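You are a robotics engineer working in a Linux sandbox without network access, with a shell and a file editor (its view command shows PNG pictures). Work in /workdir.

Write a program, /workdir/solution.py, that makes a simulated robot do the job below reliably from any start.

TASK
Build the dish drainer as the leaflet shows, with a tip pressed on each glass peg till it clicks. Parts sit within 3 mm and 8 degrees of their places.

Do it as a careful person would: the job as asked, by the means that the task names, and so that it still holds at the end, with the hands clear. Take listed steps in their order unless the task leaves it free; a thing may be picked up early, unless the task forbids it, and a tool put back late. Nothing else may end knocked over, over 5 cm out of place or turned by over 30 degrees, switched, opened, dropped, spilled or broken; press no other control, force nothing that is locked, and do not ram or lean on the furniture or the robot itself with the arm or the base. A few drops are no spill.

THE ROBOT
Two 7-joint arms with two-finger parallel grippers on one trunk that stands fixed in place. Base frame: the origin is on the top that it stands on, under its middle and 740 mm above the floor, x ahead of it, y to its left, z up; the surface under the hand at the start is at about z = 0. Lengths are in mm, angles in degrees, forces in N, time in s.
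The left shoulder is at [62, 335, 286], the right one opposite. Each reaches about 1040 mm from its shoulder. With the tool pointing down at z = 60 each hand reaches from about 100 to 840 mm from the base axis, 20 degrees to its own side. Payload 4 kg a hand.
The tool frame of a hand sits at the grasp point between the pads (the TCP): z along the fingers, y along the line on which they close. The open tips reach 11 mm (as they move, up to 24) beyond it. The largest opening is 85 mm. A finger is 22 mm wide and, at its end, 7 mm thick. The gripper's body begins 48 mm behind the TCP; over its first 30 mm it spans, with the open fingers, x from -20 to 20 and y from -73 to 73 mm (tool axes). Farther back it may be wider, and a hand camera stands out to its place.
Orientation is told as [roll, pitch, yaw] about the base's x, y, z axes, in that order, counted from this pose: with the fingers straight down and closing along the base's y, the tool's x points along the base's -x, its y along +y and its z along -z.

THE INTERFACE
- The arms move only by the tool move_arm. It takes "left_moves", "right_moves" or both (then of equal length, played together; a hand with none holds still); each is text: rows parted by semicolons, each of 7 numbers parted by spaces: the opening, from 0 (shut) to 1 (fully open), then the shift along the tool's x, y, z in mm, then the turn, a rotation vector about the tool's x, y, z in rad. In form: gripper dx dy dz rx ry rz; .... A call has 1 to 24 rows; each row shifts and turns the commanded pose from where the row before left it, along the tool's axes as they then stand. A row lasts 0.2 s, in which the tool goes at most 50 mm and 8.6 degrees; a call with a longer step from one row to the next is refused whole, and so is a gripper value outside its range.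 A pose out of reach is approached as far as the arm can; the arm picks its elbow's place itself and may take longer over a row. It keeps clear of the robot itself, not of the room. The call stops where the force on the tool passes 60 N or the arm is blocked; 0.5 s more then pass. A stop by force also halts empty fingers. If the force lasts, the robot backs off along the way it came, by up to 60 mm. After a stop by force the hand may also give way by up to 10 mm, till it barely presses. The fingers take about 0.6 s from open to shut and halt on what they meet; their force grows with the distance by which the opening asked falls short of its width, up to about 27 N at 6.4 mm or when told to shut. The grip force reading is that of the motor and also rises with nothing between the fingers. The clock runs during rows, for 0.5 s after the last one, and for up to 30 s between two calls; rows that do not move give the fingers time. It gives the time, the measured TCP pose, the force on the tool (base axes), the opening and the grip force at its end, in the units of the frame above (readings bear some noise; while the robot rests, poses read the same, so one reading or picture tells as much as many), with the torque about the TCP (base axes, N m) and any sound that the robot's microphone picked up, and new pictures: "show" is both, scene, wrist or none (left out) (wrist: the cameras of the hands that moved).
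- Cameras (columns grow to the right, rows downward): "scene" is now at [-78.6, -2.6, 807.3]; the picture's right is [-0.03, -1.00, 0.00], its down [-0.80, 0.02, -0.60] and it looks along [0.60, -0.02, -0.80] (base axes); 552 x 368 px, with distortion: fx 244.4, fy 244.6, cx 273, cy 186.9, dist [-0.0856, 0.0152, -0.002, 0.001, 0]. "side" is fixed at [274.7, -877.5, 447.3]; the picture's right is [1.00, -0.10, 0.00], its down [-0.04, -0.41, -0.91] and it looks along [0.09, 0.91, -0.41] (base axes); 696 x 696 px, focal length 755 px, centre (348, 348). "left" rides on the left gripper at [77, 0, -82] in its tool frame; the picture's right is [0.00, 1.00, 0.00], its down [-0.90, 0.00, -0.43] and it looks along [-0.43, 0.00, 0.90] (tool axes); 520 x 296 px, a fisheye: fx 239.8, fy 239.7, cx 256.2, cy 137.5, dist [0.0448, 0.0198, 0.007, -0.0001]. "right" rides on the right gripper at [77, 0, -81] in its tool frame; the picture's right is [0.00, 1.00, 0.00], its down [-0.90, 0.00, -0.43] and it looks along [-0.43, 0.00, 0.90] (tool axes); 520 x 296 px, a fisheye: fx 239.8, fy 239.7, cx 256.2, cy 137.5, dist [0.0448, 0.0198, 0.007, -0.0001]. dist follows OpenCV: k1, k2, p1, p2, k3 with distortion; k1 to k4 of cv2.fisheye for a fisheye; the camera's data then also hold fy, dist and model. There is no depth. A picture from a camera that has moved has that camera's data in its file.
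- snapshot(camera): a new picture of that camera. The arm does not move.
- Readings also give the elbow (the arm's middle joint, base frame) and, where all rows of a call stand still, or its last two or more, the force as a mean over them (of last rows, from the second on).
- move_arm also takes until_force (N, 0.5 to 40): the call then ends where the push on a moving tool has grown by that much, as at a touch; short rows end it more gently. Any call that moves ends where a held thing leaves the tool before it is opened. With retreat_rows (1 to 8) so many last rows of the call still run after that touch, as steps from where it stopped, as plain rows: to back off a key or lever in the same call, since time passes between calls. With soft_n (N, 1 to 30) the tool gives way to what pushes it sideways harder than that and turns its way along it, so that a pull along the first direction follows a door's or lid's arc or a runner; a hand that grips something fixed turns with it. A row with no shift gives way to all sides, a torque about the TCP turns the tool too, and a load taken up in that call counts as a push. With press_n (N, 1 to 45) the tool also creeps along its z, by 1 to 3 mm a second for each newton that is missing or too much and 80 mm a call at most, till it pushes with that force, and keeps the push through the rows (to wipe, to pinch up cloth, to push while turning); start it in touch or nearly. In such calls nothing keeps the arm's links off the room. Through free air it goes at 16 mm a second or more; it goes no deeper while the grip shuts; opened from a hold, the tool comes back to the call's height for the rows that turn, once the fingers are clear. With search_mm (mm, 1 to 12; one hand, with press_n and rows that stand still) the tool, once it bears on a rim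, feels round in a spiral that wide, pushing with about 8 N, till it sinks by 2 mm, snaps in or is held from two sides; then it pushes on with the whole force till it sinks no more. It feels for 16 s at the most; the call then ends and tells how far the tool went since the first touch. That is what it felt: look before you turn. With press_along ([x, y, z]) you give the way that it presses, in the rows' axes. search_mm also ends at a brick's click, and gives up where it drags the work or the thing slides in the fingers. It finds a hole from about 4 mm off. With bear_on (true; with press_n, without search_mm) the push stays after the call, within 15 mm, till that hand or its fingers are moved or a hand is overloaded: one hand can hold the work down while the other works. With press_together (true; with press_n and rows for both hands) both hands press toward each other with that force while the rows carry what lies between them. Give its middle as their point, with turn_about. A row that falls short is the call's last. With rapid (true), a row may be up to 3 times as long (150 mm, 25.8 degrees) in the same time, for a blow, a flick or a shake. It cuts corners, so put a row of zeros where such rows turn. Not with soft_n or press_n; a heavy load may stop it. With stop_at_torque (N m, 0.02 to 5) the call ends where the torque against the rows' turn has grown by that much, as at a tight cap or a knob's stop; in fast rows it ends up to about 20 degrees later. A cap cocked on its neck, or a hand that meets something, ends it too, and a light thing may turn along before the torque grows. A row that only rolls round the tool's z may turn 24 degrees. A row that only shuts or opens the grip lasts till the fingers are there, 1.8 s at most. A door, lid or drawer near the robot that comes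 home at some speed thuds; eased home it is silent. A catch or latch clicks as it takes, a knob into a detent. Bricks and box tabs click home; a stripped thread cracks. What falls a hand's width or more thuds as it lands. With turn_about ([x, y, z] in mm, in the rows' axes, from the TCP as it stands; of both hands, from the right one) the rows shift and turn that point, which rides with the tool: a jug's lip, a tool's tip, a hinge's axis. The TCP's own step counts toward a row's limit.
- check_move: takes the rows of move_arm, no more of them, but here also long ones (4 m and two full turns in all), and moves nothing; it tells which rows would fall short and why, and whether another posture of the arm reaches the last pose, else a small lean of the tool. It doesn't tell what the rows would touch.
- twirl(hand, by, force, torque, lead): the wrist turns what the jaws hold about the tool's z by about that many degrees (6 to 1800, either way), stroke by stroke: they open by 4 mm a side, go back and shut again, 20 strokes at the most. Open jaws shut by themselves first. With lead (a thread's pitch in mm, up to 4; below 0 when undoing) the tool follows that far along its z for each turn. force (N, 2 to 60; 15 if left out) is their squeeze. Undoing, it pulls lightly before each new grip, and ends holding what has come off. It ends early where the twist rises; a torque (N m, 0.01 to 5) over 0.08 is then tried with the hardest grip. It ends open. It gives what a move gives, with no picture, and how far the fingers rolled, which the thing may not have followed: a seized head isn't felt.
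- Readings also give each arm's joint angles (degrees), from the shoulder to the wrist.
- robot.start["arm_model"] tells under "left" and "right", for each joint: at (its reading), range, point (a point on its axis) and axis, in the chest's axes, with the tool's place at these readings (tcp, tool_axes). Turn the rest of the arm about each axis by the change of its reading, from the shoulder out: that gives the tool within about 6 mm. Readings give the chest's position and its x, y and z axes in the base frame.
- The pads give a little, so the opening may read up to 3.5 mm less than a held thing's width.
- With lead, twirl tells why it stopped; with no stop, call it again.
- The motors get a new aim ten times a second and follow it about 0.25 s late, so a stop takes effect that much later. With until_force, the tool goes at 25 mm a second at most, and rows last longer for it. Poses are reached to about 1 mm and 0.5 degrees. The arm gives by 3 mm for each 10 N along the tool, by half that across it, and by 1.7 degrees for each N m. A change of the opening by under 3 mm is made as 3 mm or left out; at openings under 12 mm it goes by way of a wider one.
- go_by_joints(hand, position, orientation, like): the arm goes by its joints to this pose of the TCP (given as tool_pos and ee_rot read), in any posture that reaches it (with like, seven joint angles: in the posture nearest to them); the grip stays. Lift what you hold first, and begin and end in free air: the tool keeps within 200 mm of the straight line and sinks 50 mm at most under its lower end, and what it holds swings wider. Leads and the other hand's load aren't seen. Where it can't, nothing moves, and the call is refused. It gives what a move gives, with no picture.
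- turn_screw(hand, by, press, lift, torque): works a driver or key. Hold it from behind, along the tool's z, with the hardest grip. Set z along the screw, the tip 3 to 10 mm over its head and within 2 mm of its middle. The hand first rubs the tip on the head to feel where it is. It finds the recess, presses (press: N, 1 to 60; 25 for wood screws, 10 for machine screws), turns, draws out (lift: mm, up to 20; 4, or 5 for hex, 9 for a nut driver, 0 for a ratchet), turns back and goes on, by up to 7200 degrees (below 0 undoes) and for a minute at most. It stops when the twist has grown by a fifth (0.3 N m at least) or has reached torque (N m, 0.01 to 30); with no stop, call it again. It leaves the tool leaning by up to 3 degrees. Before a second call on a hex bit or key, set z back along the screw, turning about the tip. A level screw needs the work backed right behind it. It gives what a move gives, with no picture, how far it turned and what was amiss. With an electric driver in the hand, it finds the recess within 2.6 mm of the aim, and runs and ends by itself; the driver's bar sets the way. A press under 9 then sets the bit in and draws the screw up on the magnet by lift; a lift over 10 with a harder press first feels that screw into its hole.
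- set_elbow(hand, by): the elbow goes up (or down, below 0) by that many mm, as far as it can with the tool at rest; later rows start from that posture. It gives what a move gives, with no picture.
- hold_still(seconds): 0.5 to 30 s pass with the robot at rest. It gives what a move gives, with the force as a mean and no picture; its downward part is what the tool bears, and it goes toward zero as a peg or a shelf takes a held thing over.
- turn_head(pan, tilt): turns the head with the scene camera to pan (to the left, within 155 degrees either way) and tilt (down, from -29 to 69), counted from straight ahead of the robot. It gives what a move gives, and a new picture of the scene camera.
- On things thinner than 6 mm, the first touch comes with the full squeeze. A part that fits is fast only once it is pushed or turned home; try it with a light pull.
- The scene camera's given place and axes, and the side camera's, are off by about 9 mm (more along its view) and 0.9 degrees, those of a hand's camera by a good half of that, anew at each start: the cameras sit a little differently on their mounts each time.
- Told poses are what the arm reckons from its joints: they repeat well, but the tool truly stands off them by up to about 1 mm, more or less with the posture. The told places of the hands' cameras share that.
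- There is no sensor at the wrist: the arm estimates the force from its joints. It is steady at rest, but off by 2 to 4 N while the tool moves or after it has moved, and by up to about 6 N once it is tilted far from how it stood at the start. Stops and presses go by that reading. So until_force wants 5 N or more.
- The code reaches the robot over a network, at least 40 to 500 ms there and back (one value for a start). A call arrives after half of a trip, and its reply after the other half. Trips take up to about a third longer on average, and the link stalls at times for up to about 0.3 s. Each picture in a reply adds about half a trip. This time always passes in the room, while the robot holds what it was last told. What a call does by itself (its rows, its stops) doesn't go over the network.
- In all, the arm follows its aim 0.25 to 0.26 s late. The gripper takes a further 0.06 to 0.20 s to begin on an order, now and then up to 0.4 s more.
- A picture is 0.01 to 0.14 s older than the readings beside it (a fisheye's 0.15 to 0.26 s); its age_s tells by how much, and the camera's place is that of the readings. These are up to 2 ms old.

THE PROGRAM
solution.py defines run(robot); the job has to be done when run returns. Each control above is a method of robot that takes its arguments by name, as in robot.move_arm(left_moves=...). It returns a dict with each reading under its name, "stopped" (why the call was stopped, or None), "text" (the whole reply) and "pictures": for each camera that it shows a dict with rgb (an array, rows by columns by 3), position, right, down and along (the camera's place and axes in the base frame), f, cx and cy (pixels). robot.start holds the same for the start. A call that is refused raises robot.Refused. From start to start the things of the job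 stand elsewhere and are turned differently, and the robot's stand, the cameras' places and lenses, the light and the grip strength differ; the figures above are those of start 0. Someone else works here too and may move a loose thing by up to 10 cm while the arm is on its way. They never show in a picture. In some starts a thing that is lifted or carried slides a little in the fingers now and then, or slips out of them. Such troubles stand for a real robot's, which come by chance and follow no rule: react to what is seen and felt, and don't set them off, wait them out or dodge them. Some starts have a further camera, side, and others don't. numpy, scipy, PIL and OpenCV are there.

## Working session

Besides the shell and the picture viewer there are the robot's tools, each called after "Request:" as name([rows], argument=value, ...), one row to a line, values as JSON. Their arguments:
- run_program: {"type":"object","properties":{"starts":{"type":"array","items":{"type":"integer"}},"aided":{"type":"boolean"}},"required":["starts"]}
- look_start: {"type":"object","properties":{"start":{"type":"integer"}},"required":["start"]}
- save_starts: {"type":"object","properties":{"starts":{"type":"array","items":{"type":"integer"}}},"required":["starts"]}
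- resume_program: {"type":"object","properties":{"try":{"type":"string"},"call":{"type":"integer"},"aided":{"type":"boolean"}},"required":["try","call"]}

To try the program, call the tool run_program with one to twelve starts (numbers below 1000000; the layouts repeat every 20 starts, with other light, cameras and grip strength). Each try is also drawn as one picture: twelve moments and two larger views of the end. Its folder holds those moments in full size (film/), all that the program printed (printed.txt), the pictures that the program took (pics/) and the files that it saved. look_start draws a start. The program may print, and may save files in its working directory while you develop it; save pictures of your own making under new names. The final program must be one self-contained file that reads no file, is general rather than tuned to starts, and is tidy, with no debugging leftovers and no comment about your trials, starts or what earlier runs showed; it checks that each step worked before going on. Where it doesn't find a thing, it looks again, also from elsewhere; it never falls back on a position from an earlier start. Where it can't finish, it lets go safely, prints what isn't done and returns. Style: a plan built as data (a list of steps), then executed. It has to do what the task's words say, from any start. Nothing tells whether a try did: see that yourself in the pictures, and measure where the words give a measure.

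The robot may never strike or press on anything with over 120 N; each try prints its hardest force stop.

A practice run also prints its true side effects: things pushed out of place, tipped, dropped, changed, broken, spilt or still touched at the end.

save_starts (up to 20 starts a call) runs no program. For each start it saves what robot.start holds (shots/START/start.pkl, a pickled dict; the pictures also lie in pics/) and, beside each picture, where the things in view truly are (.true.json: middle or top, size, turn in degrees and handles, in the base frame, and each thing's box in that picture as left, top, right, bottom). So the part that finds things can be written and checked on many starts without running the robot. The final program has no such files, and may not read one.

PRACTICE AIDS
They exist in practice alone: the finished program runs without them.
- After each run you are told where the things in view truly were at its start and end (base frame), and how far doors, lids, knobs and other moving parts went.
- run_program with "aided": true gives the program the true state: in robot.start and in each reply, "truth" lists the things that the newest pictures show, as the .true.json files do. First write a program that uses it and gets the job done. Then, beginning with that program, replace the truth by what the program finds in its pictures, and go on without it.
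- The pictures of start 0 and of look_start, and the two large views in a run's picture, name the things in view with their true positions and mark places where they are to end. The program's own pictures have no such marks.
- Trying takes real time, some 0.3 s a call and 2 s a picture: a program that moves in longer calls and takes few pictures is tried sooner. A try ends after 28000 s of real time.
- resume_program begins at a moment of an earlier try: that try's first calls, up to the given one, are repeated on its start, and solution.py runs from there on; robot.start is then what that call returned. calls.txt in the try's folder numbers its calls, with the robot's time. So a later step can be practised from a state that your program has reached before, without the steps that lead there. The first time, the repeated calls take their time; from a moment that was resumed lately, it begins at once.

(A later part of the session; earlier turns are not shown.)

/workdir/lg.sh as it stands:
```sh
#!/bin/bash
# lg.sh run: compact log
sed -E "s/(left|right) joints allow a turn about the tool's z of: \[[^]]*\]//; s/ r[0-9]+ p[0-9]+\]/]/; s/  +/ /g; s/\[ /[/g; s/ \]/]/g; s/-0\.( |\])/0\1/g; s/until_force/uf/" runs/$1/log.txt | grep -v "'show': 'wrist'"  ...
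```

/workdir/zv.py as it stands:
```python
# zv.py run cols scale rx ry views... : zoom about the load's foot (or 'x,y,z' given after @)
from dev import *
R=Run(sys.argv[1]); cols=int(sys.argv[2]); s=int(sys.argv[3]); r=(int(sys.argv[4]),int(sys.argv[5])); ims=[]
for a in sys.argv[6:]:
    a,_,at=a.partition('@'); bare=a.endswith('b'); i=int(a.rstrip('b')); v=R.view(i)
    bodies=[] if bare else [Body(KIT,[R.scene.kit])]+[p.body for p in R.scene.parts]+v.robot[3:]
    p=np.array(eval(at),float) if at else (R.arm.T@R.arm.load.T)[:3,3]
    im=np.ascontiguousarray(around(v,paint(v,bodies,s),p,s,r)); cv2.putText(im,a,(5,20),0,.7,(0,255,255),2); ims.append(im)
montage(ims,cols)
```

```bash
cd /workdir && sed -n 260,470p src/e_scene.py
```

```text
                patch, area, spot = ground.largest_patch(evidence) if kinds else (None, 0, None)
                if area < (70 if colour == TEAL else 450):
                    break
                kinds = [kind for kind in kinds if area < 1.5 * kind.size ** 2]
                in_range = np.linalg.norm(spot - view.T[:3, 3]) < IN_RANGE
                part = in_range and self.explain(Matcher(ground, evidence, patch), kinds)
                if part:
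                    self.parts.append(part)
                    patch = cv2.dilate(np.uint8(ground.silhouette(part.kind, part.T)), np.ones((5, 5))) > 0
                elif kinds:
                    self.hints.append(Hint(spot, colour, min(area / 200 if colour == TEAL else area / 2000, 1)))
                evidence[patch] = 0

    def candidates(self, matcher, kinds):
        """Parts fitted to a patch in the ways that its outline suggests."""
        supports = self.supports()
        guesses = [(score, kind, rest, T) for kind in kinds for rest in kind.rests
                   for score, T in matcher.guesses(kind, rest, supports)]
        guesses.sort(key=lambda guess: -guess[0])
        for rank, (score, kind, rest, T) in enumerate(guesses[:8]):
            if score < max(0.65 * guesses[0][0], 0.25 * matcher.evidence[matcher.patch].sum()):
                return
            if self.visible(matcher.view, Part(kind, [Frame(T)])) > 0.7:
                yield self.lay(kind, rest, T, matcher.view, supports)
            elif rank == 0:
                return

    def explain(self, matcher, kinds, former=None):
        """The part that best accounts for a patch, or None. One that was there before has a head start."""
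        tried = []
        for part in [former] * bool(former) + list(self.candidates(matcher, kinds)):
            hits = self.refine(part, [matcher.view], (2,))[0].confirmed()
            likeness = matcher.likeness(part)
            if part is former or hits.sum() > PRESENT * max(len(hits), 12) and likeness > 0:
                tried.append((part, likeness, hits))
        if not tried:
            return None
        many = min(max(len(hits) for *_, hits in tried) + 1, 120)
        first = tried[0][0]
        weight = min(1, (CLOSE / first.seen_from) ** 2) * self.visible(matcher.view, first) ** 3
        ratings = {part: weight * (likeness + 0.4 * (2 * hits.sum() - len(hits)) / many)
                   + (min(former.lead, CLEAR_LEAD) if former and part.lies_at(former.T, 5, 25) else 0)
                   for part, likeness, hits in tried}
        best = max(ratings, key=ratings.get)
        rivals = [rating for part, rating in ratings.items() if not (part.kind is best.kind and part.lies_at(best.T, 5, 25))]
        best.inspected = bool(former) and former.inspected
        best.lead = ratings[best] - max(rivals + [0.5 * weight])
        return best

    def lay(self, kind, rest, T, view, supports):
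        """Fits a part that lies on the supports, or else on something unknown."""
        distance = np.linalg.norm(carry(T, kind.middle) - view.T[:3, 3])
        for reaches in ((6, 4), (2,)):
            part = Part.lying(kind, settled(kind, rest, T, supports), distance)
            hits, T = self.refine(part, [view], reaches)[0].confirmed(), part.T
        if hits.sum() < 0.8 * len(hits):
            propped = Part.lying(kind, T, distance, play=12)
            gain = self.refine(propped, [view], (8, 5, 3, 2))[0].confirmed().sum() - hits.sum()
            if gain > 0.15 * len(hits) + 10 and supports.clearance(carry(propped.T, kind.hull)).min() > -2.5:
                return propped
        return part

    def note_clutter(self, ground):
        """Things that are no part of the kit, told by their red, become obstacles."""
        row, column = np.nonzero(ground.evidence(RED) > 0)
        if len(row):
            spots = ground.view.on_level(np.column_stack([column, row]), 16)
            self.clutter = np.pad(thinned(np.vstack([self.clutter[:, :3], spots]), 25), ((0, 0), (0, 1)), constant_values=20)


class Ground:
    """The parts of a view that should show the bare tray, board or table, and what else they show."""

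    def __init__(self, view, scene):
        self.view = view
        pixels = np.stack(np.meshgrid(*(np.arange(1, n + 2, 3) for n in view.size)), -1)
        distance, index, _ = scene.cast(view.T[:3, 3], view.rays(pixels).reshape(-1, 3))
        self.distance, index = (cv2.resize(np.float32(layer.reshape(pixels.shape[:2])), None, fx=3, fy=3,
                                           interpolation=cv2.INTER_NEAREST)[:view.size[1], :view.size[0]]
                                for layer in (distance, index))
        tray, kit = len(TRAY.kind), len(KIT.kind)
        self.open = self.shrunk((index >= 0) & (index <= kit), 5) & (self.distance < IN_SIGHT)
        self.tray, self.rim = (~self.shrunk(~where, 5) for where in ((index >= 0) & (index < tray), index == tray))
        self.mat, self.table = index == tray + 1, ~self.shrunk(index != kit, 5)
        self.red, self.green, self.blue = np.log(view.smooth + 6).transpose(2, 0, 1)

    @staticmethod
    def shrunk(mask, size):
        return cv2.erode(np.uint8(mask), np.ones((size, size))) > 0

    @staticmethod
    def excess(values, where, usual, spread):
        """By how much the values stand out from those round about on a surface."""
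        level = usual
        for limit in (4 * spread, spread):
            weight = np.float32(where & (abs(values - level) < limit))
            total, count = (cv2.blur(cv2.blur(layer, (45, 45)), (45, 45)) for layer in (values * weight, weight))
            level = (total + 0.01 * usual) / (count + 0.01)
        return values - level

    def drilled(self):
        """Above zero round small dark holes on the table, by which a rail shows where its colour does not."""
        ring = cv2.circle(np.zeros((13, 13), np.uint8), (6, 6), 6, 1)
        holes = (cv2.erode(self.green, ring) - self.green > 0.45) & self.table & self.open
        if not holes.any():
            return -1.0
        radius = int(9 * self.view.focal[0] / np.median(self.distance[holes]))
        disc = cv2.getStructuringElement(cv2.MORPH_ELLIPSE, (2 * radius + 1,) * 2)
        return np.where(cv2.erode(cv2.dilate(np.uint8(holes), disc, iterations=3), disc, iterations=2), 0.03, -1.0)

    def evidence(self, colour):
        """For each pixel, from -1 to 1, whether it has this colour; 0 where the view cannot tell."""
        yellow = self.green - self.blue
        if colour == TEAL:
            score = (self.green - self.red - 0.17) / 0.1
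            beside = ~self.shrunk(~self.shrunk(score > 1, 4), 17)
            score = np.maximum(score, np.where(beside, (np.median(self.green) - 1.25 - self.green) / 0.15, -1))
        elif colour == RED:
            score = (self.red - self.green - 0.6) / 0.1
        else:
            over_wood = self.excess(yellow, self.table & self.open, 0.36, 0.06)
            if colour == BAMBOO:
                score = np.where(self.table, np.maximum(over_wood - 0.075, self.drilled()), yellow - 0.33) / 0.04
                score = np.minimum(score, (self.red - self.green) / 0.05) * ~self.rim
            else:
                usual = np.median(self.green[self.mat]) if self.mat.any() else 5.0
                over_mat = self.excess(self.green, self.mat, usual, 0.12)
                score = np.where(self.table, (-over_wood - 0.14) / 0.04, (over_mat - 0.18) / 0.08)
                score = np.minimum(score, (self.red - self.green + 0.1) / 0.05) * ~self.tray
        return np.float32(score.clip(-1, 1) * self.open)

    def silhouette(self, kind, T):
        return outline_mask(self.view.pixels(carry(T, kind.tinted)), self.open.shape) > 0

    def largest_patch(self, evidence):
        """The largest patch that speaks for a colour: its pixels, its area in square mm and its place."""
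        solid = cv2.morphologyEx(np.uint8(evidence > 0), cv2.MORPH_OPEN, np.ones((4, 4)))
        count, labels = cv2.connectedComponents(cv2.dilate(solid, np.ones((3, 3))) | cv2.dilate(solid, np.ones((15, 15))) & self.rim)
        labels = labels * solid
        scale = np.where(solid, self.distance / self.view.focal[0], 0)
        areas = np.bincount(labels.ravel(), scale.ravel() ** 2, count)
        if count < 2:
            return None, 0, None
        patch = labels == areas.argmax()
        return patch, areas.max(), self.view.on_level(np.argwhere(patch).mean(0)[::-1], 30)


def outline_mask(pixels, shape):
    corners = cv2.convexHull(np.int32(np.round(16 * pixels)))
    return cv2.fillConvexPoly(np.zeros(shape, np.float32), corners, 1.0, shift=4)


class Matcher:
    """Slides a part's silhouette over a patch of colour."""

    def __init__(self, ground, evidence, patch):
        self.ground, self.view, self.evidence, self.patch = ground, ground.view, evidence, patch
        pixels = np.argwhere(patch)[:, ::-1]
        self.centre, self.span = pixels.mean(0), np.ptp(pixels, axis=0).max()

    def likeness(self, part):
        """How much of the patch a part accounts for, by its colour and by light that falls mostly from above."""
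        covered = self.ground.silhouette(part.kind, part.T) & self.ground.open
        model = part.kind.model.at(part.T)
        distance, index, normal = model.cast(self.view.T[:3, 3], self.view.rays(np.argwhere(covered)[:, ::-1]))
        shown = distance < self.ground.distance[covered] + 3
        if shown.sum() < 20:
            return 0.0
        tone = model.colour[index[shown], 1] / part.kind.colour[1]
        terms = np.column_stack([tone, tone[:, None] * normal[shown], tone < 0.4])
        light = np.array([0.4, 0, 0, 0.6, 0])
        seen = self.view.smooth[covered][shown, 1]
        seen = seen / max(np.median(seen / np.maximum(terms @ light, 0.05)), 1)
        light += np.linalg.solve(terms.T @ terms + len(terms) * np.diag([0.03] * 4 + [0.01]), terms.T @ (seen - terms @ light))
        misfit = np.minimum(((seen - terms @ light) / 0.2) ** 2, 1)
        return (np.where(tone < 0.4, 1, self.evidence[covered][shown]) - misfit).sum() / self.patch.sum()

    def guesses(self, kind, rest, supports):
        """The best places for a part that lies this way, each with its score."""
        tinted = carry(rest, kind.tinted)
        middle = (tinted.min(0) + tinted.max(0)) / 2
        height = middle[2] - carry(rest, kind.hull)[:, 2].min()
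        level = height + MAT_TOP
        for _ in range(2):
            level = height + min(ground_under(self.view.on_level(self.centre[None], level), supports)[0], 45)
        spot = self.view.on_level(self.centre, level)
        if self.patch.sum() < 0.3 * self.ground.silhouette(kind, shift(*spot - middle) @ rest).sum():
            return []
        stride = max(1, int(np.ptp(tinted, axis=0).min() * self.view.focal[0] / np.linalg.norm(spot - self.view.T[:3, 3]) / 7))
        coarse, play = cv2.blur(self.evidence, (stride, stride)), self.span // (3 * stride) + 3

        def match(yaw):
            T = shift(*spot) @ turn(Z, yaw) @ shift(*-middle) @ rest
            cells = self.view.pixels(carry(T, kind.tinted)) / stride
            low = np.floor(cells.min(0))
            size = np.int32(cells.max(0) - low) + 2
            window = np.stack(np.meshgrid(*(np.arange(-play, n + play) for n in size)), -1) + low
            scores = cv2.matchTemplate(cv2.remap(coarse, np.float32(window * stride), None, cv2.INTER_NEAREST),
                                       outline_mask(cells - low, size[::-1]), cv2.TM_CCORR)
            slid = (np.array(np.unravel_index(scores.argmax(), scores.shape))[::-1] - play) * stride
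            return scores.max() * stride ** 2, yaw, shift(*self.view.on_level(self.centre + slid, level) - spot) @ T

        on_axis = abs(rest[2, 2]) > 0.9
        if on_axis and kind.round:
            return [match(0)[::2]]
        best = max(match(yaw) for yaw in range(0, 180 if on_axis else 360, 20))
        for step in (10, 5, 2.5, 1.25)[:4 if kind.size > 50 else 1]:
            best = max(best, match(best[1] - step), match(best[1] + step))
        others = () if on_axis else (180,) if kind.size > 50 else range(60, 360, 60)
        return [best[::2]] + [match(best[1] + more)[::2] for more in others]
```

```bash
cd /workdir && cat src/g_looking.py
```

```text
# ---------------------------------------------------------------- looking about

CAMERA_AT, CAMERA_LOOKS = np.array([77, 0, -82]), np.array([-0.43, 0, 0.9])
HEAD_TURNS = [(0, 55), (25, 55), (-25, 55), (0, 40), (45, 45), (-45, 45)]
CALIBRATION_VIEWS = [(180, 15), (180, 35), (180, -12), (110, 10), (250, 10), (140, 30), (220, 30), (60, 15)]


def aimed(spot, distance, yaw, pitch):
    """The tool's pose that shows a spot in the middle of the hand's camera."""
    axes = (turn(Z, yaw) @ turn(Y, pitch) @ HAND_DOWN)[:3, :3]
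    return pose(spot - axes @ (CAMERA_AT + distance * CAMERA_LOOKS), axes)


class Lookout:
    """Finds the kit, sets the cameras right, and searches for parts."""

    def __init__(self, rig, scene, mover):
        self.rig, self.scene, self.mover = rig, scene, mover
        self.unseen, self.visits = np.zeros((0, 3)), []

    def kit_bodies(self):
        return [Body(TRAY, [self.scene.kit]), Body(BOARD, [self.scene.kit])]

    def find_kit(self):
        for pan, tilt in HEAD_TURNS:
            view = self.rig.head_view(pan, tilt)
            self.scene.kit = Frame(match_kit(view, placed(view.robot)), (20, 20, 0.5), (0.05, 0.05, 3))
            sight = self.scene.sight(view, self.kit_bodies())
            if agreement(fit([sight], view.chain, (6, 4, 2), 2.0)) > 0.55:
                self.scene.parts = self.scene.stocked()
                return
        raise Setback("the tray was not found")

    def calibrate(self, arm):
        """Finds how the hand's camera sits on the hand, from several views of the tray. Returns the views."""
        views, first = [], all(other.mount is None for other in self.rig.arms)
        self.mover.set_fingers(arm, FULL_OPENING)
        for yaw, pitch in CALIBRATION_VIEWS:
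            path = [(aimed(carry(self.scene.kit.T, (0, 0, 25)), 270, yaw, pitch), FULL_OPENING)]
            reach = self.mover.reach(arm, roomy([Option(path, 0)], self.scene.obstacles()), arm.joints)
            if reach is None:
                continue
            self.mover.go(reach)
            views.append(arm.look())
            if len(views) >= 4 and self.fit_camera(arm, views, first):
                return views
        raise Setback(f"the {arm.name} hand's camera could not be set right")

    def fit_camera(self, arm, views, first):
        start = match_kit(views[0], placed(views[0].robot)) if first else self.scene.kit.T
        kit = Frame(start, (15, 15, 1.5) if first else 0.6, (0.2, 0.2, 3) if first else 0.1)
        arm.mount.T = arm.mount.expected.copy()
        sights = [Sight(view, [Body(TRAY, [kit]), view.robot[0]], [Body(BOARD, [kit])] + view.robot[1:]) for view in views]
        fit(sights, [kit, arm.mount], (14, 12, 8, 6), 5.0)
        edges = fit(sights, [kit, arm.mount] + [view.chain[0] for view in views], (4, 3, 2, 2))
        if agreement(edges) < 0.65:
            return False
        if first:
            self.scene.kit = Frame(kit.T)
            self.scene.parts = self.scene.stocked()
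        arm.error = self.scene.kit.T @ inverse(kit.T)
        for view in views:
            view.chain[0].T = view.chain[0].expected = arm.error @ view.chain[0].T
        return True

    def view_of(self, spot, distance):
        """A view of a spot by the hand that has it easiest, from a side from which it was not seen lately."""
        sides = [unit(eye - spot) for seen, eye in self.visits if np.linalg.norm(seen - spot) < 50][-3:]
        options = []
        for yaw, pitch, more in itertools.product(range(0, 360, 45), (18, -5, 40, -20), (0, 70)):
            T = aimed(spot, distance + more, yaw, pitch)
            stale = sum(max(0, 1 - np.linalg.norm(unit(carry(T, CAMERA_AT) - spot) - side) / 0.6) for side in sides)
            if self.shows(T, spot):
                options.append(Option([(T, FULL_OPENING)], 0.01 * abs(pitch - 18) + more / 100 + 3 * stale))
        for reach in self.mover.reaches(roomy(options, self.scene.obstacles(), TRAVEL_ROOM)):
            self.visits.append((spot, carry(reach.path[0][0], CAMERA_AT)))
            try:
                self.mover.set_fingers(reach.arm, FULL_OPENING)
                self.mover.go(reach)
            except Setback:
                continue
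            return reach.arm.look()
        return None

    def shows(self, T, spot):
        """Whether nothing that is known stands in the line of sight."""
        eye = carry(T, CAMERA_AT)
        return self.scene.obstacles().cast(eye, unit(spot - eye)[None])[0][0] > np.linalg.norm(spot - eye) - 50

    def take_in(self, view):
        self.scene.update(view)
        eye = view.T[:3, 3]
        distance = np.linalg.norm(self.unseen - eye, axis=1)
        free = placed(self.scene.sight(view, []).others).cast(eye, unit(self.unseen - eye))[0] > distance - 15
        self.unseen = self.unseen[~(free & view.inside(view.pixels(self.unseen), 12) & (distance < 460))]

    def table_spots(self):
        spots = carry(self.scene.kit.T, level_grid((-380, 200), (-680, 700), 30, 40).reshape(-1, 3))
        fixed = Model.joined([ROOM.at(self.scene.kit.T), TRUNK] + [arm.kin.column() for arm in self.rig.arms])
        return spots[(fixed.clearance(spots) > 10) & (spots[:, 0] > 0)]

    def next_spot(self, near, visited):
        """Where a missing part was glimpsed, or else the unseen stretch of the table that is nearest to a spot."""
        def promise(hint):
            visits = sum(np.linalg.norm(hint.spot - spot) < 60 for spot in visited)
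            known = [part.kind.model.at(part.T) for part in self.scene.parts if part.kind.colour == hint.colour]
            if len(self.scene.clutter) and hint.colour != TEAL:
                known.append(as_solids(self.scene.clutter))
            room = Model.joined(known).clearance(hint.spot[None])[0] if known else 60
            return hint.weight * 0.35 ** visits * np.clip(room / 40, 0.1, 1)

        colours = [kind.colour for kind in self.scene.missing()]
        best = max((hint for hint in self.scene.hints if hint.colour in colours), key=promise, default=None)
        if best and promise(best) > 0.2:
            return best.spot
        if not len(self.unseen):
            self.unseen = self.table_spots()
        weight = np.exp(-np.linalg.norm(self.unseen - near, axis=1) / 150)
        apart = np.linalg.norm(self.unseen[:, None] - self.unseen, axis=2)
        best = (np.exp(-(apart / 130) ** 2) @ weight).argmax()
        spot, self.unseen = self.unseen[best], self.unseen[apart[best] > 60]
        return spot

    def search(self, near, views=(), limit=24):
        """Looks over the table, outward from a spot, till every part is accounted for."""
        self.unseen, visited = self.table_spots(), []
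        for view in views:
            self.take_in(view)
        while self.scene.missing() and len(visited) < limit:
            spot = self.next_spot(near, visited)
            view = self.view_of(spot, 260)
            visited.append(spot)
            if view:
                self.take_in(view)
        self.scene.hints, self.scene.lost_near = [], None

    def inspect(self, part):
        """Close looks at a part, from other sides while it is not clear how it lies."""
        spot = part.middle
        for _ in range(3):
            view = self.view_of(spot, 190)
            if view:
                self.scene.update(view, part)
            part = next((other for other in self.scene.loose(part.kind)
                         if np.linalg.norm(other.middle - spot) < 0.4 * part.kind.size), None)
            if part is None or part.lead >= CLEAR_LEAD:
                break
        if part:
            part.lead = max(part.lead, 0)
            part.inspected = True

    def glance(self):
        """Checks from the head that the pot, which a hand could knock over, has not been moved."""
        for part in self.scene.loose(POT):
            middle = (part.middle + self.scene.kit.T[:3, 3]) / 2
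            view = self.rig.head_view(round(np.degrees(np.arctan2(middle[1], middle[0] + 150))), 58)
            if agreement(fit([self.scene.sight(view, self.kit_bodies())], view.chain, (8, 4, 2), 2.0)) > 0.45:
                self.scene.check_pot(view)

    def verify(self, part, views):
        """Marks a fitted part as home if it is seen seated. A doubt is settled by views from other sides."""
        views, slot, part.home = list(views), part.slot, False
        self.visits += [(part.middle, view.T[:3, 3]) for view in views]
        for more in (True, True, False):
            off = views and self.scene.misfit(part, views)
            if off and off[0] < SEATED and off[1] < 6:
                part.chain[0], part.home = Part.in_slot(slot, self.scene.goal(slot)).chain[0], part.fast
                self.scene.refine(part, views)
                return
            view = more and self.view_of(carry(part.T, (0, 0, part.kind.hull[:, 2].max() - 10)), 180)
            if view:
                self.scene.locate(view)
                views.append(view)
        if not off:
            self.scene.forget(part)
        elif not slot.clicks:
            part.slot = None
        raise Setback(f"the {slot.kind.name} is not seen seated")

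    def overview(self):
        """Views of the whole drainer from a few sides."""
        views = [view for view in (self.view_of(carry(self.scene.kit.T, (0, 0, 70)), 260) for _ in range(3)) if view]
        for view in views:
            self.scene.locate(view)
        return views

    def prepare(self):
        self.find_kit()
        arms = sorted(self.rig.arms, key=lambda arm: -arm.kin.foot[1])
        views = [view for arm in arms for view in self.calibrate(arm)]
        self.search(carry(self.scene.kit.T, (-180, 0, 30)), views)
```

```bash
cd /workdir && ./lg.sh 012_start30 150 | sed -n '/===== tip 1/,$p' | sed -E 's/stopped in row ([0-9]+) \((left|right) hand\): /ST\1 /; s/\{.uf.: ([0-9]+)\}/uf\1/; s/ w [0-9.]+//' | head -75
```

```text
[361s c135] ===== tip 1
[374s c141] view 30 (4.4s)
[378s c142] job 0.6s tip[228.7, -88.5, 21.5] tilt0 yaw-0 d189 L0.57 right g0 cost0.81 pick tilt0 cam60 place tilt0 cam30
[387s c147] FORGET tip[228.7, -88.5, 21.5] tilt0 yaw-0 d189 L0.57
[387s c147] view 31 (1.8s) -tip[228.7, -88.5, 21.5] tilt0 yaw-0 d189 L0.57;
[387s c147] PRINT tip 1: things are not as they were last seen round the peg tip
[400s c152] view 32 (5.3s) +tip[236.3, -156.8, 21.6] tilt0 yaw-0 d288 L0.26;
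[400s c152] search done; missing []
[405s c153] job 0.7s tip[236.3, -156.8, 21.6] tilt0 yaw-0 d288 L0.26 left g0 cost1.17 pick tilt0 cam-90 place tilt0 cam-30
[422s c160] view 33 (1.7s)
[433s c164] taken load [-0.2 0. -0.5 0. 0.1 0.]
[434s c165] mv 2 {} foot [-226.4 -144.8 14.2 0.2 0.4 0.] F [-0.6 -0.5 0.1]
[438s c167] mv 1 {} foot [-1. -0.5 22.6 -0.1 -0.1 0.] F [-1.3 -0.2 2.6]
[439s c168] align 34 load [6.3 -0.1 -2.2 0. -11.7 0.] tool [-0.5 0 0.5] ok 0.74 TRUE[-2.2 -0.4 3.5]
[443s c169] mv 6 uf7 foot [-0.7 -0.2 16.1 0. 0.2 0.] F [-1.7 -0.1 1.2]
[444s c170] align 35 load [-0.2 0. -0.1 0 0.9 0] tool [0.2 -0.2 -0.1] ok 0.85 TRUE[-3. -0.2 3.5]
[447s c171] mv 5 uf7 foot [-2.3 -3.5 13.2 0.2 -0.3 0] F [-1.4 0.4 3.4]
[450s c172] mv 13 uf7 foot [-1.8 -3.7 8.7 0.3 -0.2 0] F [-1.4 1. 3.6] ST11 F
[452s c173] mv 2 {} foot [-2.1 -3.3 14. 0.2 -0.2 0] F [-1.3 1.6 1.4]
[452s c173] gauge [0.3 0. -0.4]
[453s c174] align 36 load [0 0. 0. 0. 0 0.] tool [-0.2 0.1 0.2] ok 0.82 TRUE[-2.7 -0.5 4.]
[455s c175] mv 3 uf7 foot [-0.8 0.3 11.8 0. 0 0] F [-1.9 0.1 1.2]
[458s c176] mv 9 uf7 foot [0.4 -0.3 9.3 -0.3 -0.3 0.] F [-1.7 0.1 1.7] ST9 F
[460s c177] mv 2 {} foot [0. 0.4 14.4 -0.1 0.2 0] F [-1.2 0.8 1.7]
[461s c178] align 37 load [0. 0 0. 0 -0.1 0] tool [0.1 0.1 0.3] ok 0.82 TRUE[-2.7 -0.3 4.4]
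[463s c179] mv 2 uf7 foot [-0.7 -0.1 11.9 0.4 0.2 0.] F [-0.7 0.4 1.7]
[466s c180] mv 9 uf7 foot [0. -0.8 9.2 0.4 0.3 0.] F [0.3 -0.8 2.6] ST9 F
[468s c181] mv 2 {} foot [0 0.5 14.2 0.3 0.3 0.] F [0.4 0.4 0.4]
[469s c182] align 38 load [0. 0. 0. 0 -0.1 0] tool [-0.2 0.1 0.2] ok 0.82 TRUE[-3.2 0 4.1]
[471s c183] mv 3 uf7 foot [-1.6 0.3 12.2 -0.2 -0.1 0.] F [-0.6 0.3 0.3]
[474s c184] mv 10 uf7 foot [-1. 0.2 9.3 -0.4 -0.4 0.] F [-0.7 0.1 1.4] ST10 F
[476s c185] mv 2 {} foot [-1.8 0.6 13.7 -0.2 0.1 0] F [-1.5 0.3 1.]
[477s c186] align 39 load [0 0 0 0. 0.2 0.] tool [-0.1 -0.3 -0.1] ok 0.79 TRUE[-3.5 -0.2 3.9]
[479s c187] mv 2 uf7 foot [0.7 -0.4 12. 0.1 0 0] F [-0.8 0. 1.]
[482s c188] mv 9 uf7 foot [1.8 -1.2 9.6 -0.4 -0.4 0.] F [-1.1 -0.5 2.6] ST9 F
[484s c189] mv 2 {} foot [0.5 -0.3 14.4 -0.3 -0.3 0.] F [-0.8 -0.4 1.8]
[485s c190] align 40 load [0 0. 0 0. 0. 0.] tool [-0.1 -0.3 0.3] ok 0.82 TRUE[-2.7 0.1 4.3]
[487s c191] mv 2 uf7 foot [-0.8 -1.4 12.2 0.5 0.2 0.] F [-1.3 -0.1 2.4]
[490s c192] mv 9 uf7 foot [-0.4 -1.4 9.4 0.3 -0.1 0] F [-2.2 -0.6 2.9] ST9 F
[491s c193] mv 2 {} foot [-0.5 -1.2 13.9 0.3 -0.1 0] F [-3.3 -1. 0.3]
[493s c194] align 41 load [0. 0 0 0. 0.1 0] tool [0. 0 0.1] ok 0.82 TRUE[-3.2 0.5 4.]
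[495s c195] mv 3 uf7 foot [0.5 0.8 12.3 -0.6 0.3 0] F [-3.2 -0.9 0.1]
[498s c196] mv 10 uf7 foot [1. 0.8 9.9 -0.8 0.1 0] F [-1.9 -1.1 1.5] ST8 F
[499s c197] mv 2 {} foot [0.2 1.6 14. -0.6 0.5 0] F [-2.1 -1.6 -0.6]
[501s c198] align 42 load [0.1 0 0.1 0. -0.2 0] tool [0 0.1 0.] ok 0.80 TRUE[-3.5 0.4 4.]
[504s c199] mv 4 uf7 foot [-1.8 0.5 12.3 0 0. 0] F [-0.9 -0.7 2.]
[507s c200] mv 10 uf7 foot [-2.1 0.6 9.3 -0.2 -0.1 0.] F [-1.4 -0.8 1.6] ST10 F
[508s c201] mv 2 {} foot [-2.9 0.8 13.6 -0.2 -0.1 0.] F [-1.2 -0.3 0.9]
[509s c202] align 43 load [-0.2 0. 0 0 0 0.] tool [0.4 -0.2 -0.3] ok 0.85 TRUE[-2.6 0.2 4.2]
[512s c203] mv 5 uf7 foot [2.2 -1. 12.5 0. -0.2 0] F [-1.8 -0.4 3.1]
[515s c204] mv 10 uf7 foot [1.8 -1.4 9.4 -0.2 -0.4 0.] F [-1.2 -1. 2.1] ST10 F
[517s c205] mv 2 {} foot [1.7 -0.7 13.8 0.1 0.1 0.] F [-2.7 -0.5 -0.1]
[518s c206] align 44 load [0. 0. 0 0. 0.1 0.] tool [0.2 0.2 0.1] ok 0.82 TRUE[-2.8 -0.2 4.1]
[520s c207] mv 2 uf7 foot [0.4 0.6 11.8 0.1 0.2 0.] F [-2.6 -0.2 -0.9]
[523s c208] mv 9 uf7 foot [0.6 -0.8 9.6 -0.2 -0.2 0.] F [-1.9 -2.1 1.3] ST9 F
[524s c209] mv 2 {} foot [0. 0.5 14.3 0.3 0.1 0.] F [-1. 0.2 1.1]
[524s c209] PRINT tip 1: the peg tip does not go in
[527s c210] ! move_arm ST5 the force on the tool changed by as much as was asked; the commanded pose now lies on the row's l
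[532s c213] FORGET tip[463.6, -11.9, 129.1] tilt1 yaw-210 dinf L0.00
[540s c217] view 45 (0.2s) +tip[463.1, -11.4, 123.7] tilt5 yaw-0 d0 L1.00;
[540s c217] search done; missing []
[540s c217] PRESS_HOME
[552s c221] ! move_arm ST20 the force on the tool changed by as much as was asked; the commanded pose now lies on the row's 
[563s c228] misfit tip 1 [47] [-0.8 0.2] 1.0
[563s c228] ===== tip 2
[576s c233] view 48 (3.4s)
[581s c234] job 1.1s tip[154.1, -339.4, 10.6] tilt0 yaw-0 d190 L0.31 left g6 cost1.32 pick tilt15 cam30 place tilt15 cam30
[591s c238] view 49 (1.7s)
[601s c242] taken load [0.3 0. 0.3 0. -0.2 0.]
[603s c243] mv 5 {} foot [-308.7 -261.6 130.7 -0.2 0.3 0] F [-1.5 0.4 -0.9]
[608s c245] align 50 load [9.4 0.1 -3.5 0. -17.7 0] tool [0.2 0.2 0.1] ok 0.87
[612s c246] mv 8 uf7 foot [0.9 0.1 16.8 0.1 -0.2 0] F [-1.5 0.8 -0.1]
[614s c247] align 51 load [0.4 -0.3 -0.3 -0.1 -0.5 0.] tool [-0.4 0.2 0.1] ok 0.78
[616s c248] mv 6 uf7 foot [1.9 -3.6 12.9 -0.1 -0.2 0.] F [-2.8 1.1 3.3]
[619s c249] mv 13 uf7 foot [2. -3.3 10.7 -0.3 -0.2 0.] F [-2.7 0.6 2.2] ST10 F
```

```bash
cd /workdir && export OMP_NUM_THREADS=1 OPENBLAS_NUM_THREADS=1; python3 zv.py 012_start30 4 6 35 45 34b 35b 35 37b 50b 51b 51 53b; for s in 20 21 22 23 25 27 28 30 31 33 34 36; do echo "## $s"; ./lg.sh 012_start$s 150 | awk '/=====/{n=$4" "$5} /taken/{t=1} /align/{ if(t){print n,$0; t=0} }' | sed -E 's/\[[0-9]+s c[0-9]+\] align//; s/tool \[[^]]*\]//' | awk '{s=$0; gsub(/[\[\]]/," ",s); split(s,a," "); for(i=1;i<=NF+4;i++) if(a[i]=="load"){m=0; for(j=1;j<=6;j++){v=a[i+j]<0?-a[i+j]:a[i+j]; if(v>m)m=v}; if(m>1.8) print $0}}'; done
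```

```text
## 20
peg 4  23 load [-2.4 0. -0.2 0.1 0.7 0]  ok 0.63 TRUE[1.3 -0.2 0.4]
tip 2  40 load [-0.1 0.1 1.4 0 -3.6 0]  ok 0.67
tip 3  49 load [-4. -0.1 -0.6 0. 9.2 0]  ok 0.63
tip 3  59 load [-1.5 -0.2 -0.3 0. 2.9 -0.1]  ok 0.59
tip 3  67 load [-2. -0.1 -0.3 0. 0. 0.]  ok 0.93
tip 3  71 load [-2.2 -0.1 0.2 0. 2.4 0]  ok 0.58
## 21
hoop 1  22 load [-0.6 0.8 0.8 2.4 0.8 -0.3]  ok 0.82 TRUE[-1.5 0.7 0.3]
hoop 2  26 load [-0.4 0.8 0.3 2.6 1.2 -0.2]  ok 0.87 TRUE[-2.2 0.4 0.]
hoop 3  32 load [0.2 0.7 -0.1 2.4 1. -0.1]  ok 0.83 TRUE[-2.3 0.8 0.9]
hoop 4  36 load [0.5 0.8 0 3. -0.3 0.]  ok 0.83 TRUE[-0.9 0 0.2]
hoop 5  40 load [-0.5 1.1 0.1 4.2 0.1 0.1]  ok 0.57 TRUE[-1.2 0.5 0.3]
## 22
hoop 4  39 load [0 0.5 -0.8 2. 1.1 0.1]  ok 0.83 TRUE[-2.2 0.4 0.9]
hoop 5  45 load [0.6 0.8 0 2.8 -0.1 0]  ok 0.84 TRUE[-1.6 0.2 0.5]
hoop 6  49 load [0.8 0.8 -0.2 2.6 0.4 -0.1]  ok 0.85 TRUE[-1.7 0.7 0.4]
## 23
tip 5  67 load [-1.9 0.4 0.4 0 0.4 0.2]  ok 0.61
tip 5  71 load [-1.1 0.1 0.5 0 1.9 0.1]  ok 0.62
## 25
hoop 1  26 load [0.9 1.1 -0.4 4.3 -0.2 0]  ok 0.89 TRUE[-1.2 0.2 -0.1]
hoop 2  30 load [0.6 0.7 -0.3 2.3 0.4 -0.2]  ok 0.87 TRUE[-0.7 -0.1 0.2]
hoop 3  34 load [-0.3 0.7 0.4 2.5 -0.2 -0.2]  ok 0.86 TRUE[-0.7 0.4 -0.1]
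hoop 5  44 load [1. 2. -0.7 6.2 -0.2 -0.1]  ok 0.88 TRUE[-0.9 0.1 -0.1]
## 27
## 28
hoop 1  23 load [-0.6 0.9 1.3 3.2 0.2 0]  ok 0.87 TRUE[-0.1 0.1 0.1]
hoop 2  29 load [-0.3 1.1 0.4 3.8 0 0.]  ok 0.87 TRUE[-0.6 0.4 -0.4]
hoop 3  33 load [-0.2 1.1 0.6 4.1 -0.2 0.1]  ok 0.90 TRUE[-0.5 0.4 -1.1]
hoop 4  37 load [1.4 1. -0.6 3.4 0.2 -0.2]  ok 0.88 TRUE[-1. 0.1 -0.5]
## 30
tip 1  34 load [6.3 -0.1 -2.2 0. -11.7 0.]  ok 0.74 TRUE[-2.2 -0.4 3.5]
tip 2  50 load [9.4 0.1 -3.5 0. -17.7 0]  ok 0.87
tip 3  68 load [-17.3 0. 13.8 0.2 23.8 0]  ok 0.95
## 31
peg 1  10 load [0.5 -0.1 0.3 -0.1 -2. 0.]  ok 0.72 TRUE[-1.2 -0.3 -0.6]
peg 5  26 load [1.1 0 0.2 0 -2.7 0.]  ok 0.70 TRUE[0.6 2. -1.1]
## 33
tip 1  32 load [-6.9 -0.1 4.6 0. 11.5 0]  ok 0.68
## 34
peg 2  19 load [0.3 -0.1 0.4 0 -2.3 0]  ok 0.76 TRUE[-1. -0.2 0.]
peg 4  27 load [0.5 -0.2 0.4 -0.2 -2. 0.]  ok 0.76 TRUE[-0.5 0.3 -0.9]
## 36
peg 1  12 load [0. -0.1 0.4 0. -2.3 0]  ok 0.73 TRUE[-0.9 0.4 -0.8]
```

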